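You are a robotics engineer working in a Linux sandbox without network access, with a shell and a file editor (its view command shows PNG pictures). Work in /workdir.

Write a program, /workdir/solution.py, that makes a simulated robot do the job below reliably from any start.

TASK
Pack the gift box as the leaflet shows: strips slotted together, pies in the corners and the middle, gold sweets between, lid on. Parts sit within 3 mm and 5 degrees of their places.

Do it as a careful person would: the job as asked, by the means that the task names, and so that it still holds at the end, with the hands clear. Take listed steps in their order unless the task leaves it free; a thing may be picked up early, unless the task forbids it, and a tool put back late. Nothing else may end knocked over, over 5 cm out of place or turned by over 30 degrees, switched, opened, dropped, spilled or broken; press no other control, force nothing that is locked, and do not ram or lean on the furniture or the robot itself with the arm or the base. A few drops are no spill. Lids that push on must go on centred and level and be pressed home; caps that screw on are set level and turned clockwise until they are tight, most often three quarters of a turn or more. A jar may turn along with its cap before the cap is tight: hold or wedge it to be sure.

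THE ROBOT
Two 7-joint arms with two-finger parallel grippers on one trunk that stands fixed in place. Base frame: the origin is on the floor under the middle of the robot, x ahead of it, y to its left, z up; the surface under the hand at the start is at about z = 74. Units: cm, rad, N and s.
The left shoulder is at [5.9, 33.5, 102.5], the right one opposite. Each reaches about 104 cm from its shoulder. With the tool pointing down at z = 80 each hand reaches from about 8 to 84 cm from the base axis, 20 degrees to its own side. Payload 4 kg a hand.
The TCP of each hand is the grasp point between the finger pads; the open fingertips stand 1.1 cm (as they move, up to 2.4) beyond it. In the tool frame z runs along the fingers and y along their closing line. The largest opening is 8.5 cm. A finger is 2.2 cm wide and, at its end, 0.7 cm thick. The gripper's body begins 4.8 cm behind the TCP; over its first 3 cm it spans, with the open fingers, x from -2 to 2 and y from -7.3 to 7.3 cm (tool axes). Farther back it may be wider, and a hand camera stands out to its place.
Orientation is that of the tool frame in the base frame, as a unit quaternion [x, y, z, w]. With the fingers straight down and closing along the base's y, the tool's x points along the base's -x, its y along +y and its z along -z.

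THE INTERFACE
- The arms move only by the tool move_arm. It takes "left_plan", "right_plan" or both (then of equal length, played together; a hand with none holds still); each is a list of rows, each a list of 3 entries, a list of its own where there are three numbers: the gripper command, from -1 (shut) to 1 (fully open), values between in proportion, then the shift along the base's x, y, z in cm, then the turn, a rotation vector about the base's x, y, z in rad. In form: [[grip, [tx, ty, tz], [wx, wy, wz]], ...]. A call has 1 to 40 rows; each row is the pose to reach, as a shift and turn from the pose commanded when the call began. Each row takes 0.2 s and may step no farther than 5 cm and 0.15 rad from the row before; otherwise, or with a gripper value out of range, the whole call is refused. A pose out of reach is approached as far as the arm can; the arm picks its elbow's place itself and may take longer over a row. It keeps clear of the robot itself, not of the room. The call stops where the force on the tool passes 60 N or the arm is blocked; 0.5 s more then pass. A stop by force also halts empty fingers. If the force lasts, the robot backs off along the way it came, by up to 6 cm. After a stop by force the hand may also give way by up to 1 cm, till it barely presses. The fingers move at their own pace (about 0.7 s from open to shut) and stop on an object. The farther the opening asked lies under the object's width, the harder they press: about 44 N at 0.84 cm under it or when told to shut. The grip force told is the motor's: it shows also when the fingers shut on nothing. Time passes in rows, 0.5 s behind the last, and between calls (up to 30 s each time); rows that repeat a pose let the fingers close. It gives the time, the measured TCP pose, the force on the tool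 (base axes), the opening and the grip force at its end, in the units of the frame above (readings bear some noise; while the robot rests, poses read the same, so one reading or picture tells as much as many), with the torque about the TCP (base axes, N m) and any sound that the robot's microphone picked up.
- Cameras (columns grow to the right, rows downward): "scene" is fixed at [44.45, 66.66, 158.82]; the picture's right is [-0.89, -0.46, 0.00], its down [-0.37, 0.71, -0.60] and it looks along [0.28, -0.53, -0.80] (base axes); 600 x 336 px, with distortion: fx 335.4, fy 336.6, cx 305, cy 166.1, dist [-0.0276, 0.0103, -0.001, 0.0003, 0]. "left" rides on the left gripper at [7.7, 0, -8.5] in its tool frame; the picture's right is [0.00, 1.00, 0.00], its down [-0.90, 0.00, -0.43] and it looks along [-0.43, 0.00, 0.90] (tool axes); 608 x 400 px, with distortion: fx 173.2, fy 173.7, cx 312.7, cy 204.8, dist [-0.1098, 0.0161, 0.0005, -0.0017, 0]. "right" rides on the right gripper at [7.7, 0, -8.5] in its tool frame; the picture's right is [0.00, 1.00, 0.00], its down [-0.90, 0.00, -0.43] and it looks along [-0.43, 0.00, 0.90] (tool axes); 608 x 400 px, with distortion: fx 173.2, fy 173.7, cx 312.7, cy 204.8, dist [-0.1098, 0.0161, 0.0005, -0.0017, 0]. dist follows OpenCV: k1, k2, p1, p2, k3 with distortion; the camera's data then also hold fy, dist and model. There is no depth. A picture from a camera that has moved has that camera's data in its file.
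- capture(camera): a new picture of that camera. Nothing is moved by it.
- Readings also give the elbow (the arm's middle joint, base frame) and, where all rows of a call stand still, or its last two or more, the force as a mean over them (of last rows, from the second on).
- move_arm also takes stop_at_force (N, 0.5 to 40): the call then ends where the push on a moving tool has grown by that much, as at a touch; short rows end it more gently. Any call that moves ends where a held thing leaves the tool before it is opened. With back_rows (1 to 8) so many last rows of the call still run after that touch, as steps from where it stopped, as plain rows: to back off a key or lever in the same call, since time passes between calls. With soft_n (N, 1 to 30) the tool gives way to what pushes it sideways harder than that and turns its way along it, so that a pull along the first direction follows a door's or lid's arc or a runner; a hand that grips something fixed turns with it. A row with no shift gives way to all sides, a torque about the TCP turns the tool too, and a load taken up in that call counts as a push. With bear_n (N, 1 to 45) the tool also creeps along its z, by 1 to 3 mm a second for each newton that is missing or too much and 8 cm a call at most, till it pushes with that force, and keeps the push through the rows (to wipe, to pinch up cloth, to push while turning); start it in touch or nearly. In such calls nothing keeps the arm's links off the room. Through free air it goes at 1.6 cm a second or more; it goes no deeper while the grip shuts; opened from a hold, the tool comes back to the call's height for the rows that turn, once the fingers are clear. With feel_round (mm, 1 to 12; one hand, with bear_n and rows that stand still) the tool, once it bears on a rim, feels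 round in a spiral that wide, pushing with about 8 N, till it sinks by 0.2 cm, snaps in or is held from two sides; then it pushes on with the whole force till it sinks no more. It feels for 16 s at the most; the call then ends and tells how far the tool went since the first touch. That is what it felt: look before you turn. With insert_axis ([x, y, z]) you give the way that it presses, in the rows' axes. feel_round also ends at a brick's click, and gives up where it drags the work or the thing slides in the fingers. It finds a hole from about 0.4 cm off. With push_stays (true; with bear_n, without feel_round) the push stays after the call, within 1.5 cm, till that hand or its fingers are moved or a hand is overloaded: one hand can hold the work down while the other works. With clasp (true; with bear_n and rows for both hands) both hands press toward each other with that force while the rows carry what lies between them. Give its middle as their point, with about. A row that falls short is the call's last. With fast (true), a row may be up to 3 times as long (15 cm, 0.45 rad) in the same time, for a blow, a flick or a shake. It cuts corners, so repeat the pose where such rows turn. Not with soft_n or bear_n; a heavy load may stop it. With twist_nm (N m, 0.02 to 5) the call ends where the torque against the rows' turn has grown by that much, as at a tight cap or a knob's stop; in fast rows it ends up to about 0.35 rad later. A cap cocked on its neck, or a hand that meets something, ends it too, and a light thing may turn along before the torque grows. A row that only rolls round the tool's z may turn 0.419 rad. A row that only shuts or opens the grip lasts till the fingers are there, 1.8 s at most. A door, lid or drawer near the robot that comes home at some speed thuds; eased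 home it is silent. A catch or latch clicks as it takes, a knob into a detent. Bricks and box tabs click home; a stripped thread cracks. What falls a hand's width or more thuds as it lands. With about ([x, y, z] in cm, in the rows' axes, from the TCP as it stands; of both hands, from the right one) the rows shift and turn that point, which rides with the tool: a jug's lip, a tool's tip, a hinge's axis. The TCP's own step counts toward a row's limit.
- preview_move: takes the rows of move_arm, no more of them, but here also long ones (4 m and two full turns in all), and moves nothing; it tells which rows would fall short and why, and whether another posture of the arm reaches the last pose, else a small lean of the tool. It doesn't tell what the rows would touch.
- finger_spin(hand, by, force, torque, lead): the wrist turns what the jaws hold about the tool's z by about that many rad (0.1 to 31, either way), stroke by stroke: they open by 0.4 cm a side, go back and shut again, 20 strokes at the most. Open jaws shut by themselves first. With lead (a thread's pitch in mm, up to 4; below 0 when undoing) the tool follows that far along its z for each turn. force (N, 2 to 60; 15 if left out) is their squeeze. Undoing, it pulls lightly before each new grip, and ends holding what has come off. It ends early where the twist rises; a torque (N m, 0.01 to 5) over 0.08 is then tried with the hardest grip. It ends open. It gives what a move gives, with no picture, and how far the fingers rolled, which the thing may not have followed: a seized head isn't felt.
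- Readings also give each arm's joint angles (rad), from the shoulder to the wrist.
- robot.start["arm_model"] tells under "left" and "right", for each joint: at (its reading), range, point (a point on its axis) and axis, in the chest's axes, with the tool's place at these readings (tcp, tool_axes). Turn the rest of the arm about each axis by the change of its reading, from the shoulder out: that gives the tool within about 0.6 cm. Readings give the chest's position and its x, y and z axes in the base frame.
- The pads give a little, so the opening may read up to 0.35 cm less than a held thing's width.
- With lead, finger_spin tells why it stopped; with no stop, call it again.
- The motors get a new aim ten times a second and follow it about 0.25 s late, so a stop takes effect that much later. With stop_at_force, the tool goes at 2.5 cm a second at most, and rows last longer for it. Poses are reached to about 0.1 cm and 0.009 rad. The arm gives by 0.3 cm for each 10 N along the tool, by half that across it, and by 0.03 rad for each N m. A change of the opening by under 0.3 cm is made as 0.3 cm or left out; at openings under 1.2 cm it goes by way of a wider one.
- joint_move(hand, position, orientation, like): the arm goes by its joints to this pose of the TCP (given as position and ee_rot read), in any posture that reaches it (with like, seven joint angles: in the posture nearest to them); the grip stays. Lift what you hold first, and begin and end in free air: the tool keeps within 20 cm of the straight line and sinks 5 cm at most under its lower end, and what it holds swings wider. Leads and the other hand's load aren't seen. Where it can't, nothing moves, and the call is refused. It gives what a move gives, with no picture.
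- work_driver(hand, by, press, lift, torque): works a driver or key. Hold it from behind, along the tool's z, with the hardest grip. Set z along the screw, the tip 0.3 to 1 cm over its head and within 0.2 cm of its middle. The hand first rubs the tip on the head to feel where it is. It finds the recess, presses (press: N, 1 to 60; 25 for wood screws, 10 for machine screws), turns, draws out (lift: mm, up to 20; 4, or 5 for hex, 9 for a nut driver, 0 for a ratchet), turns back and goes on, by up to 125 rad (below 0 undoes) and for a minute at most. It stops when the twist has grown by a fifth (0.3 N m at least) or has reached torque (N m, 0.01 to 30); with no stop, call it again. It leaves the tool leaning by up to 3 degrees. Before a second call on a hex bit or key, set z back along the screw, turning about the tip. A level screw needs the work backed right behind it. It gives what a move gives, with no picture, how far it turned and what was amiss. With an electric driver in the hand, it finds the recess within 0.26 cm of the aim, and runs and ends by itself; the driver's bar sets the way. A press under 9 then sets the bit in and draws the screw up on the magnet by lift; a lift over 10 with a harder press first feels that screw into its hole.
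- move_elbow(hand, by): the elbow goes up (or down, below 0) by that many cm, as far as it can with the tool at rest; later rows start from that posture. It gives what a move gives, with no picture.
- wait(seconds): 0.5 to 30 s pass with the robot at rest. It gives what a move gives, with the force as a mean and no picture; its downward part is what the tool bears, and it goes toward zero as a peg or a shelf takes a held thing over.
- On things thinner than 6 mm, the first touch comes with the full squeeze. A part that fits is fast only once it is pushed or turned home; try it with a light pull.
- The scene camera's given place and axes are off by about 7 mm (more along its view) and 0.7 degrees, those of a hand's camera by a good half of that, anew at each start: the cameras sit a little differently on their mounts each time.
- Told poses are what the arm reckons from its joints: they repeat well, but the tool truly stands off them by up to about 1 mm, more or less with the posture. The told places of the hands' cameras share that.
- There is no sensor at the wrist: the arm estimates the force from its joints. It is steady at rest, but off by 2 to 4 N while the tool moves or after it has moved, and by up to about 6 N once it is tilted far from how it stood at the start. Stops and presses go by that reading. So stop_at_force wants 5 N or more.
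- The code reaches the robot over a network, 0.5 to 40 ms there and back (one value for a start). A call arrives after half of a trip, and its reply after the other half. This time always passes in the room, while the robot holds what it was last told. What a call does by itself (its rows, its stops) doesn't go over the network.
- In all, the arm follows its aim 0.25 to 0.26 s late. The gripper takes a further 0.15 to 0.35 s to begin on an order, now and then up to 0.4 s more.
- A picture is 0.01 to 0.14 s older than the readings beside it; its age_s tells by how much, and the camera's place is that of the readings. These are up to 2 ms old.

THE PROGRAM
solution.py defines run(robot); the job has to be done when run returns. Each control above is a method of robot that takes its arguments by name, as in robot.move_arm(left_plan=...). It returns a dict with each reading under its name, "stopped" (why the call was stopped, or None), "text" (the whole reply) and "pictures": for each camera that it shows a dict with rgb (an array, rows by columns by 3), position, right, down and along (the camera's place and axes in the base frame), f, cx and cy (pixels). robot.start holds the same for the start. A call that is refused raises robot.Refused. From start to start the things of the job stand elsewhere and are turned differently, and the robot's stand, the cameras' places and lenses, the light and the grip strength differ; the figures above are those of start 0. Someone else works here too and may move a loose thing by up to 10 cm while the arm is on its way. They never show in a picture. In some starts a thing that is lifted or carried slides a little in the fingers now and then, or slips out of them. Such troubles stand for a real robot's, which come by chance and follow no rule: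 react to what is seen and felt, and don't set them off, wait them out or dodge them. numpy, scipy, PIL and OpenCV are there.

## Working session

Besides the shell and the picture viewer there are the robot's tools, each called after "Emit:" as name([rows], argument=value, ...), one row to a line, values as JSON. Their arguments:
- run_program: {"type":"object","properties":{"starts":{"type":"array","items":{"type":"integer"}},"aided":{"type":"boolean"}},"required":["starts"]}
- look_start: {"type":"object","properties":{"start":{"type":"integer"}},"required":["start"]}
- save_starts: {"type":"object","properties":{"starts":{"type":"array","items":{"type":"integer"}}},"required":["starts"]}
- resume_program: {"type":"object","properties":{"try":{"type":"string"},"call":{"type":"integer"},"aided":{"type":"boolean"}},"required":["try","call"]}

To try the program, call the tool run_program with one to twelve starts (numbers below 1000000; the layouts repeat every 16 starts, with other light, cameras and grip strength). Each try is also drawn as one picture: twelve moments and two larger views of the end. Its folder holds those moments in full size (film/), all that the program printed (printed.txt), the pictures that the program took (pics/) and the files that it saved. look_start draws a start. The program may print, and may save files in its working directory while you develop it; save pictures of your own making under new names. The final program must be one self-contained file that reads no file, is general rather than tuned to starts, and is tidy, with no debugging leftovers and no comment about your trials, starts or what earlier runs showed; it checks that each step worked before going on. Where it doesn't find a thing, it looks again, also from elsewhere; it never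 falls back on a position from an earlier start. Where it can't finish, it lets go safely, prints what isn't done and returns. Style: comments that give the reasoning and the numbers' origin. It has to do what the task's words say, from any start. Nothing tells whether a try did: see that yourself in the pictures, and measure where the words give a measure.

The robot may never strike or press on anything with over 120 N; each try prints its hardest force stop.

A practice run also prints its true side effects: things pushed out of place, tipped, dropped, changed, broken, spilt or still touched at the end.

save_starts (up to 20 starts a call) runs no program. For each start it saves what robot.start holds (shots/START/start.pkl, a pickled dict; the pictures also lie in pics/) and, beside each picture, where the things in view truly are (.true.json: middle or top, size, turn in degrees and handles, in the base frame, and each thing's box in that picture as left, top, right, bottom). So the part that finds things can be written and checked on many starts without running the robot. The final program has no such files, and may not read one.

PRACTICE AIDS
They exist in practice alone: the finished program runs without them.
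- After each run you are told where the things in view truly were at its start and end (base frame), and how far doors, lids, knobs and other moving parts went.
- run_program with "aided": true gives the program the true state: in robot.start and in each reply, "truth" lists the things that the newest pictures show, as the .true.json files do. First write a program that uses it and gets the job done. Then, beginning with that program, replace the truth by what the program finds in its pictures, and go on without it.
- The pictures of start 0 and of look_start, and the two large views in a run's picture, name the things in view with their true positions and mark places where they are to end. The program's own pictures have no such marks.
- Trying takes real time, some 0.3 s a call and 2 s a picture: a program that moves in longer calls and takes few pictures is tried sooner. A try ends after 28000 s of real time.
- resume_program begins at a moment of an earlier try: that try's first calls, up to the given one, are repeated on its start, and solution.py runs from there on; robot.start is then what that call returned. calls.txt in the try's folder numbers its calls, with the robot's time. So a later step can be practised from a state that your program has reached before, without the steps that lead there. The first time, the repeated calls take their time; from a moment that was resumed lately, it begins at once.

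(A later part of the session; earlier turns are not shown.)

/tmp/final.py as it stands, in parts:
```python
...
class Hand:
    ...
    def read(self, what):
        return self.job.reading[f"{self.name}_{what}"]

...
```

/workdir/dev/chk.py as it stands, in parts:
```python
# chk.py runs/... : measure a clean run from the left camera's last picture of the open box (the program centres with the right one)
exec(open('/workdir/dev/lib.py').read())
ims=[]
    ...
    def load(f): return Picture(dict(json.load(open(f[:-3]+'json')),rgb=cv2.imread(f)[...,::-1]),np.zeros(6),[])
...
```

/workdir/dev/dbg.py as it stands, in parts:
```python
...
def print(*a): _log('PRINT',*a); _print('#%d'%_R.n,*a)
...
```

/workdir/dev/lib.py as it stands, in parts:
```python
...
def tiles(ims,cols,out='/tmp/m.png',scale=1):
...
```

```bash
cd /workdir && grep -n capture runs/043_start134/calls.txt | awk '{printf "%s(%s) ", $1,$2}' | sed 's/[0-9]*://g'; echo; ls runs/043_start134/pics | grep png | tr '\n' ' '; cat dev/lib.py; cat dev/dbg.py
```

```text
3(2.8) 7(19.5) 10(22.5) 12(23.5) 16(37.2) 24(52.0) 29(59.4) 36(70.6) 39(74.0) 42(77.9) 45(81.4) 48(84.8) 54(96.8) 57(100.3) 60(104.2) 63(107.7) 66(111.1) 69(115.5) 72(118.6) 84(133.1) 87(135.4) 90(137.8) 99(150.9) 106(162.2) 109(165.2) 117(174.8) 124(185.7) 127(188.8) 135(199.4) 142(211.9) 145(215.2) 153(225.5) 162(241.2) 166(251.4) 179(264.8) 185(272.4) 189(277.1) 192(279.6) 195(281.9) 198(284.2) 201(286.7) 204(289.3) 207(291.7) 210(299.3) 213(302.2) 216(305.4) 219(309.5) 222(312.9) 226(318.5) 229(322.4) 232(325.1) 236(335.3) 250(350.0) 256(357.9) 260(362.5) 263(364.9) 266(367.4) 269(370.2) 272(372.5) 275(374.7) 278(377.1) 281(385.9) 284(391.1) 288(397.5) 291(400.9) 294(406.1) 298(411.9) 303(422.8) 314(435.4) 322(443.7) 327(452.0) 331(459.6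) 343(473.9) 351(482.8) 355(488.1) 359(494.5) 371(508.3) 379(517.1) 387(526.5) 391(532.0) 395(539.9) 407(554.4) 415(563.2) 419(568.8) 422(572.1) 425(576.8) 430(589.4) 436(598.2) 439(601.9) 442(606.4) 447(619.3) 454(628.9) 457(632.6) 460(637.1) 462(639.2) 465(643.6) 468(647.1) 471(651.6) 473(653.6) 476(658.1) 479(661.6) 482(666.1) 487(678.3) 493(687.1) 496(690.7) 499(695.4) 501(697.3) 504(701.7) 507(705.3) 510(709.8) 512(711.7) 515(716.1) 518(719.8) 521(724.6) 526(736.6) 532(744.9) 535(748.3) 538(752.7) 543(766.0) 550(777.1) 553(780.6) 556(785.1) 561(798.6) 568(810.2) 571(813.7) 574(818.2) 576(820.1) 579(825.2) 582(828.7) 585(833.3) 589(842.3) 
000_left.png 000_right.png 000_scene.png 003_left.png 008_left.png 011_right.png 014_scene.png 019_left.png 029_left.png 035_right.png 044_right.png 048_right.png 051_right.png 055_right.png 058_right.png 066_left.png 070_left.png 073_left.png 077_left.png 080_left.png 084_left.png 087_left.png 101_left.png 105_left.png 108_left.png 119_left.png 127_left.png 130_left.png 139_left.png 147_left.png 150_left.png 159_left.png 167_left.png 170_left.png 179_left.png 189_right.png 194_right.png 208_right.png 214_right.png 218_right.png 222_right.png 225_right.png 228_right.png 231_right.png 234_right.png 237_right.png 241_right.png 244_right.png 247_right.png 250_right.png 253_right.png 258_right.png 261_right.png 264_right.png 269_right.png 283_right.png 290_right.png 294_right.png 297_right.png 300_right.png 304_right.png 307_right.png 310_right.png 313_right.png 316_right.png 320_right.png 324_right.png 327_right.png 330_right.png 335_right.png 340_right.png 352_right.png 360_right.png 365_right.png 370_right.png 382_right.png 391_right.png 395_right.png 399_right.png 412_right.png 420_right.png 428_right.png 432_right.png 437_right.png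 449_right.png 457_right.png 462_right.png 465_right.png 468_right.png 473_right.png 480_right.png 483_right.png 486_right.png 491_right.png 498_right.png 502_right.png 505_right.png 507_scene.png 510_right.png 513_right.png 516_right.png 518_scene.png 521_right.png 524_right.png 527_right.png 532_right.png 538_right.png 542_right.png 545_right.png 547_scene.png 550_right.png 553_right.png 556_right.png 558_scene.png 561_right.png 564_right.png 567_right.png 572_right.png 578_right.png 581_right.png 585_right.png 590_right.png 597_right.png 600_right.png 603_right.png 609_right.png 616_right.png 619_right.png 622_right.png 624_scene.png 627_right.png 630_right.png 633_right.png 637_right.png import sys,pickle,glob,json,time
sys.path.insert(0,'/workdir/dev')
def build(parts):
    return ''.join(open(f).read() for p in parts for f in sorted(glob.glob(f'/workdir/src/{p}*.py')))
exec(compile(build(['p0','p1','p2','p3']),'/tmp/_lib.py','exec')); open('/tmp/_lib.py','w').write(build(['p0','p1','p2','p3']))
RUNS={i:'011_start%d'%i for i in (1,2,3,4,5,6,8,9,10,11,12,13)}; RUNS[7]='010_start7'
def camT(n,c):
    _s=pickle.load(open(f'/workdir/shots/{n}/start.pkl','rb'))
    return inverse(pose(_s[c+'_position'],Rotation.from_quat(_s[c+'_ee_rot']).as_matrix()))@Picture(_s['pictures'][c],np.zeros(6),[]).told
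def start_truth(i):
    T={}
    for f in glob.glob(f'/workdir/shots/{i}/**/*.true.json',recursive=True):
        J=json.load(open(f)); J=J.get('things',J) if isinstance(J,dict) else J
        for t in J: T[(t['name'],tuple(np.round(t['centre'][:2],0)))]=t
    return list(T.values())
def old(run,widths={},mounts=None):
    mounts=mounts or {c:np.zeros(6) for c in('left','right','scene')}; out=[]
    for k,(t,c,r) in enumerate(pickle.load(open(f'/workdir/runs/{run}/shots.pkl','rb'))):
        p=Picture(r['pictures'][c],mounts[c],[]); p.tag=t; p.cam=c; p.truth=r.get('truth',[])
        if c!='scene':
            p.tool=p.told@inverse(camT(int(run.split('start')[1]),c)); p.w=widths.get(k,5.0 if (run[:3] in('010','011') and k in(13,14,15)) else 8.5); p.blocks=hand_blocks(p.tool,p.w,True)
        out.append(p)
    return out
def tiles(ims,cols,out='/tmp/m.png',scale=1):
    h=max(i.shape[0] for i in ims); w=max(i.shape[1] for i in ims)
    M=np.zeros(((len(ims)+cols-1)//cols*h,cols*w,3),np.uint8)
    for k,im in enumerate(ims):
        im=np.clip(im,0,255).astype(np.uint8)
        if im.ndim==2: im=np.dstack([im]*3)
        M[k//cols*h:k//cols*h+im.shape[0],k%cols*w:k%cols*w+im.shape[1]]=im
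    if scale!=1: M=cv2.resize(M,None,fx=scale,fy=scale,interpolation=cv2.INTER_AREA if scale<1 else cv2.INTER_CUBIC)
    cv2.imwrite(out,M[...,::-1])
def calib(S,cam,ks):
    P=[S[k] for k in ks]; f=find_box(P[-1],[66,8],25,74)[0]
    P=[p for p in P if Fit(box_outline,f.T,[p],[1,1,1,0,0,1],1.2).share>.75]
    T=f.T.copy(); T[2,3]=78.2
    for r in (1.2,.5): f=Fit(box_outline,T,P,[1,1,0,0,0,1],r,mount=P[0].mount); T=f.T
    return f,len(P)
def draw(p,f,scale=3,pad=12):
    for (q,local,uv,n,real,ids) in f.seen:
        if q is p: break
    else: return np.zeros((10,10,3))
    m=p.project(apply(f.T,local)); lo=np.maximum(m.min(0).astype(int)-pad,0); hi=m.max(0).astype(int)+pad
    im=cv2.resize(np.ascontiguousarray(p.rgb[lo[1]:hi[1],lo[0]:hi[0]]),None,fx=scale,fy=scale,interpolation=cv2.INTER_CUBIC).clip(0,255).astype(np.uint8)
    for a,b,r in zip(m,uv,real):
        cv2.circle(im,tuple(((a-lo+.5)*scale).astype(int).tolist()),1,(0,255,0) if r and np.linalg.norm(a-b)<3 else (0,0,255),-1)
    return im[::-1,::-1]


# ---------------- development logging (not part of the final program) ----------------
import pickle as _pk, traceback as _tb, time as _tm
_LOG=[]; _REC=[]
def _f(v): return np.array2string(np.asarray(v,float),precision=2,suppress_small=True,separator=',',max_line_width=400).replace(' ','')
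def _log(*a): _LOG.append(' '.join(str(x) for x in a))
class _Rob:
    def __init__(s,r): s.r=r; s.start=r.start; s.Refused=r.Refused; s.truth={}; s.n=0; s.rec('start',{},r.start)
    def rec(s,name,kw,out):
        o={k:v for k,v in out.items() if k!='pictures'}
        o['pictures']={c:dict(p,rgb=cv2.imencode('.png',np.asarray(p['rgb']))[1]) for c,p in out.get('pictures',{}).items()}
        _REC.append((name,kw,o)); s.last_truth=out.get('truth') or []
    def __getattr__(s,name):
        def call(**kw):
            out=getattr(s.r,name)(**kw); s.n+=1; s.rec(name,kw,out)
            if 'leant' in out.get('text',''): print([l for l in out['text'].split('\n') if 'leant' in l])
            if name=='move_arm':
                h='left' if 'left_plan' in kw else 'right'; rows=kw[h+'_plan']
                _log('   #%d t%.0f'%(s.n,out['time']),h[0],len(rows),_f(rows[-1][1]),'->',_f(out[h+'_position']),'w%.2f/%.2f'%((rows[-1][0]+1)*4.25,out[h+'_grip_width']),'g%.1f'%out[h+'_grasp_force'],'F',_f(out[h+'_wrist_force']),'j7 %.2f'%out[h+'_joint angles'][6],'e',np.round(out[h+'_elbow']).astype(int).tolist(),out['stopped'] or '',*[f'{k}={out[k]}' for k in out if 'sound' in k or 'heard' in k])
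            elif name=='capture': _log('   #%d'%s.n,'capture',kw['camera'])
            else: _log('   #%d'%s.n,name)
            return out
        return call
_fit0=Fit.__init__
def _fit(self,outline,guess,pictures,*a,**k):
    _fit0(self,outline,guess,pictures,*a,**k)
    import sys
    who=sys._getframe(1).f_code.co_name
    if sys._getframe(2).f_code.co_name=='fits_near': who=sys._getframe(3).f_code.co_name
    if who.startswith('find_') or who.startswith('<') or who=='loose_treats' or not hasattr(self,'step'): return
    nm={box_outline:'wooden',lid_outline:'lid',strip_outline:'card',TREAT_OUTLINE['pie']:'pie',TREAT_OUTLINE['sweet']:'sweet'}.get(outline,'?')
    ts=[t for t in _R.last_truth if nm in t['name']]; e=''
    if ts:
        t=min(ts,key=lambda t:np.linalg.norm(np.array(t['centre'][:2])-self.T[:2,3]))
        e='TRUE-est %s tilt %s'%(_f(np.array(t['centre'])-self.T[:3,3]-[0,0,{'wooden':-2.1,'lid':.5,'card':0,'pie':1.35,'sweet':1.3}[nm]]),t.get('tilt'))
    _log('  FIT',who,nm,'n%d s%.2f'%(self.count,self.share),_f(self.T[:3,3]),'step',_f(self.step*[1,1,1,57,57,57,1]),e,('mount '+_f(k['mount']*[1,1,1,57,57,57])) if 'mount' in k else '')
Fit.__init__=_fit
def _wrap(name):
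    f=getattr(Job,name)
    def g(self,*a,**k):
        _log('>>',name,'#%d'%_R.n); return f(self,*a,**k)
    setattr(Job,name,g)
for _n in [n for n in vars(Job) if n.split('_')[0] in('pick','place','calibrate','fetch','touch','survey','seek','let','mend','rescue','relay','centre','take','press','post','close','hand','right','stand')]: _wrap(_n)
_LOOKS={}; _look0=Job.look
def _look(self,hand=None):
    import copy
    p=_look0(self,hand)
    if hand and hand.holding and _R.last_truth:
        t=min(_R.last_truth,key=lambda t:np.linalg.norm(np.array(t.get('centre',[0,0,0]))-hand.tool[:3,3]))
        _log('  INHAND',t['name'],_f(apply(inverse(hand.tool),t['centre'])),'tilt',t.get('tilt'),'turn',t.get('yaw'))
    _LOOKS[_R.n]=copy.deepcopy(dict(cam=p.camera,mount=p.mount,blocks=p.blocks,box=self.box,lid=self.lid,seated=self.seated,table=self.table,tool=hand and hand.tool,opening=hand and hand.opening,yellow=getattr(self,'yellow',None)))
    return p
Job.look=_look
_run=run; _print=print
def print(*a): _log('PRINT',*a); _print('#%d'%_R.n,*a)
def run(robot):
    global _R
    _R=_Rob(robot); t0=_tm.time()
    try: _run(_R)
    except Exception: _log(_tb.format_exc()); _print(_tb.format_exc()[-900:])
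    _print('calls',_R.n,'real %.0f'%(_tm.time()-t0))
    if type(robot).__name__!='Replay':
        open('log.txt','w').write('\n'.join(_LOG)+'\n'); _pk.dump(_REC,open('rec.pkl','wb')); _pk.dump(_LOOKS,open('looks.pkl','wb'))
```

```bash
cd /workdir && cat > dev/pics.py <<'E'
exec(open('/workdir/dev/lib.py').read())
run=sys.argv[1]; ims=[]
for n in sys.argv[2:]:
    f=glob.glob(f'/workdir/runs/{run}/pics/{n}_*.png')[0]; im=cv2.imread(f)[...,::-1]
    im=np.ascontiguousarray(im if 'scene' in f else im[::-1,::-1])[:,54:-54].copy()
    cv2.putText(im,n,(5,20),0,0.7,(0,255,0),2); ims.append(im)
tiles(ims,3)
E
python3 dev/pics.py 043_start134 194 208 269 283 290 465 468 473 480; cat runs/043_start134/pics/473_right.json | head -c 600; echo; for n in 194 208 269 283 473; do python3 -c "
import json;d=json.load(open('/workdir/runs/043_start134/pics/${n}_right.json'));print($n,d.get('position'),d.get('along'))"; done
```

```text
{"position": [81.2, -8.85, 90.37], "right": [0.3123, -0.95, -0.0001], "down": [-0.8964, -0.2947, 0.3311], "along": [-0.3145, -0.1033, -0.9436], "f": 173.2, "cx": 312.7, "cy": 204.8, "fy": 173.7, "dist": [-0.1098, 0.0161, 0.0005, -0.0017, 0], "model": "radial", "age_s": 0.125}
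194 [66.88, -0.38, 89.56] [-0.3805, -0.2083, -0.901]
208 [66.78, -0.36, 91.01] [-0.3745, -0.2055, -0.9041]
269 [67.39, -1.31, 89.54] [-0.3814, -0.2042, -0.9016]
283 [54.2, 2.28, 91.01] [-0.3445, -0.2571, -0.9029]
473 [81.2, -8.85, 90.37] [-0.3145, -0.1033, -0.9436]
```

View /tmp/m.png

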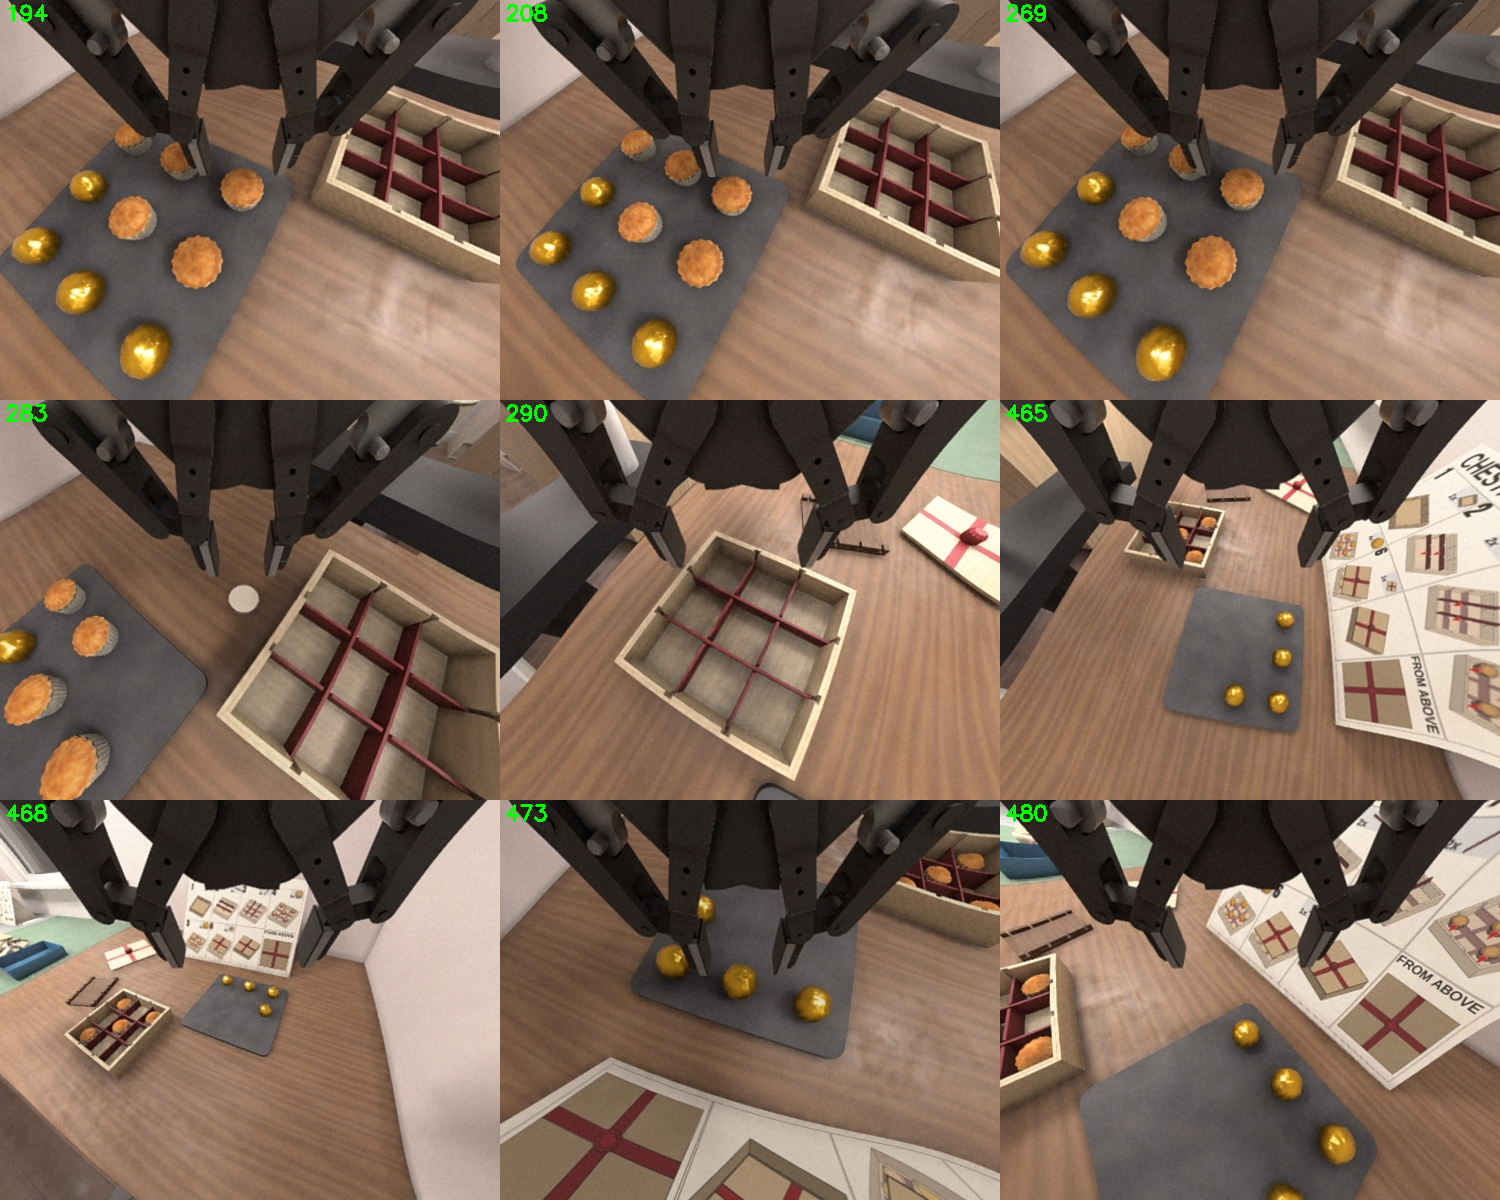

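```bash
cd /workdir && python3 dev/pics.py 043_start134 294 297 300 304 307 316 320 324 330
```

```text
(no output)
```

View /tmp/m.png

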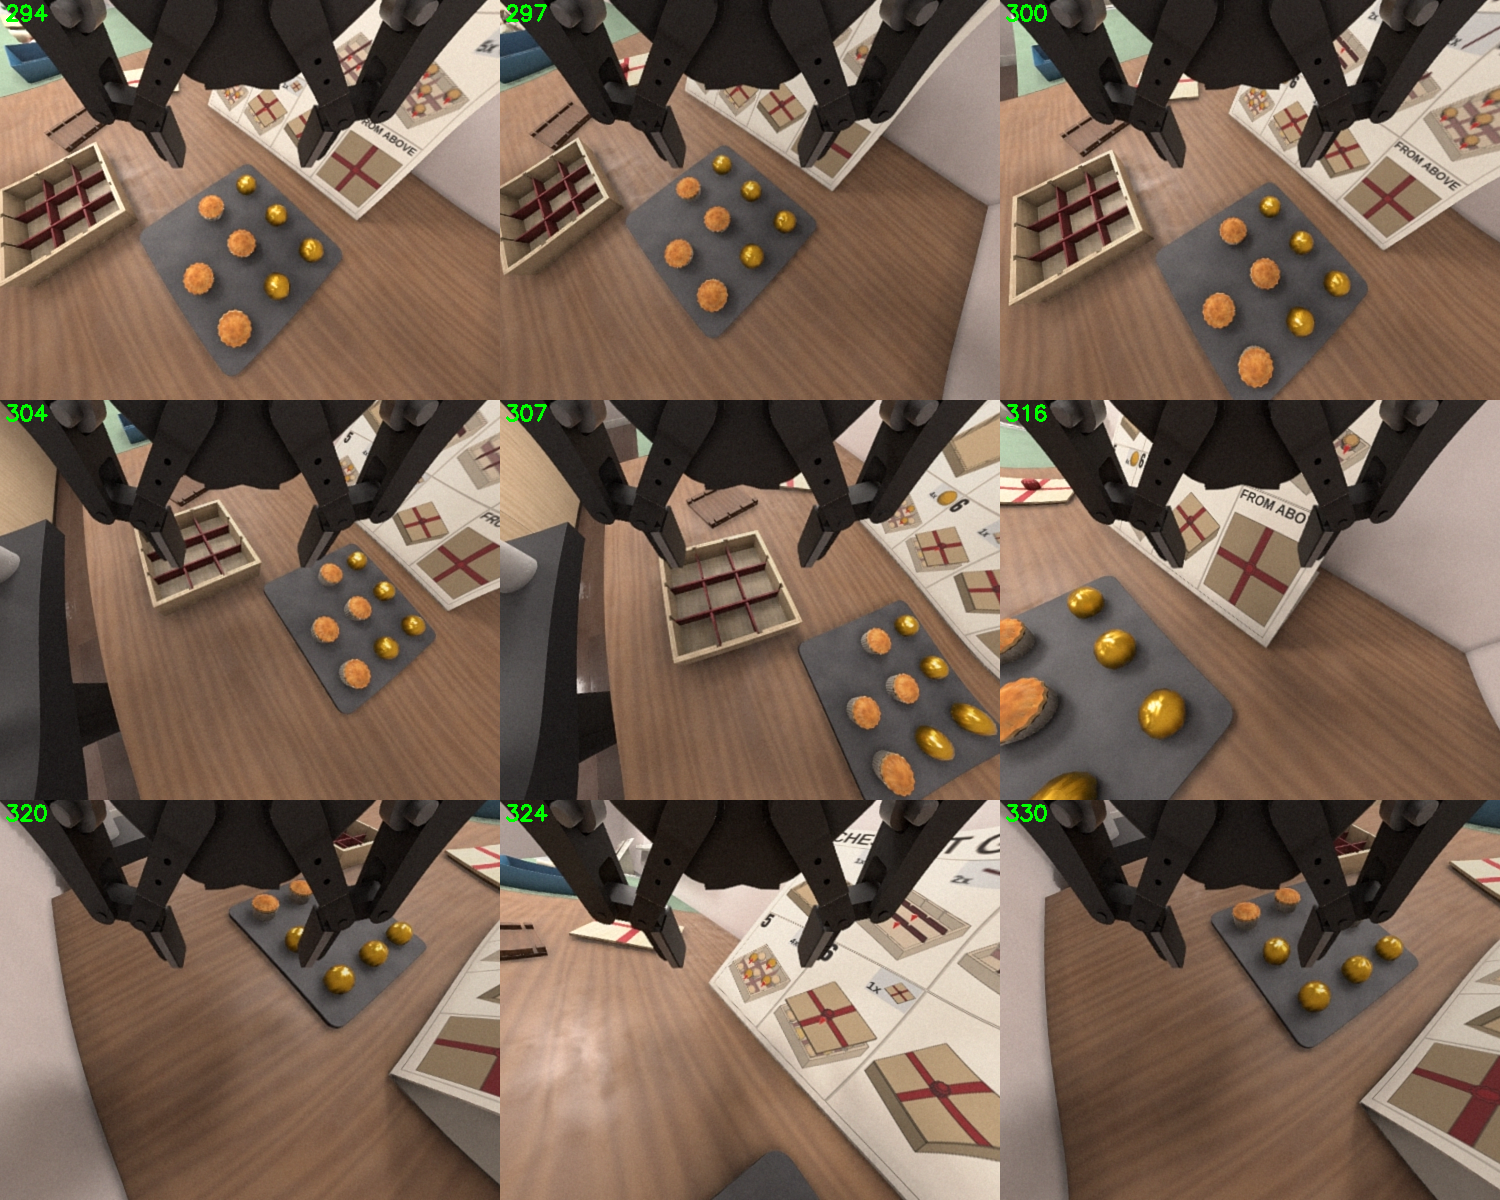

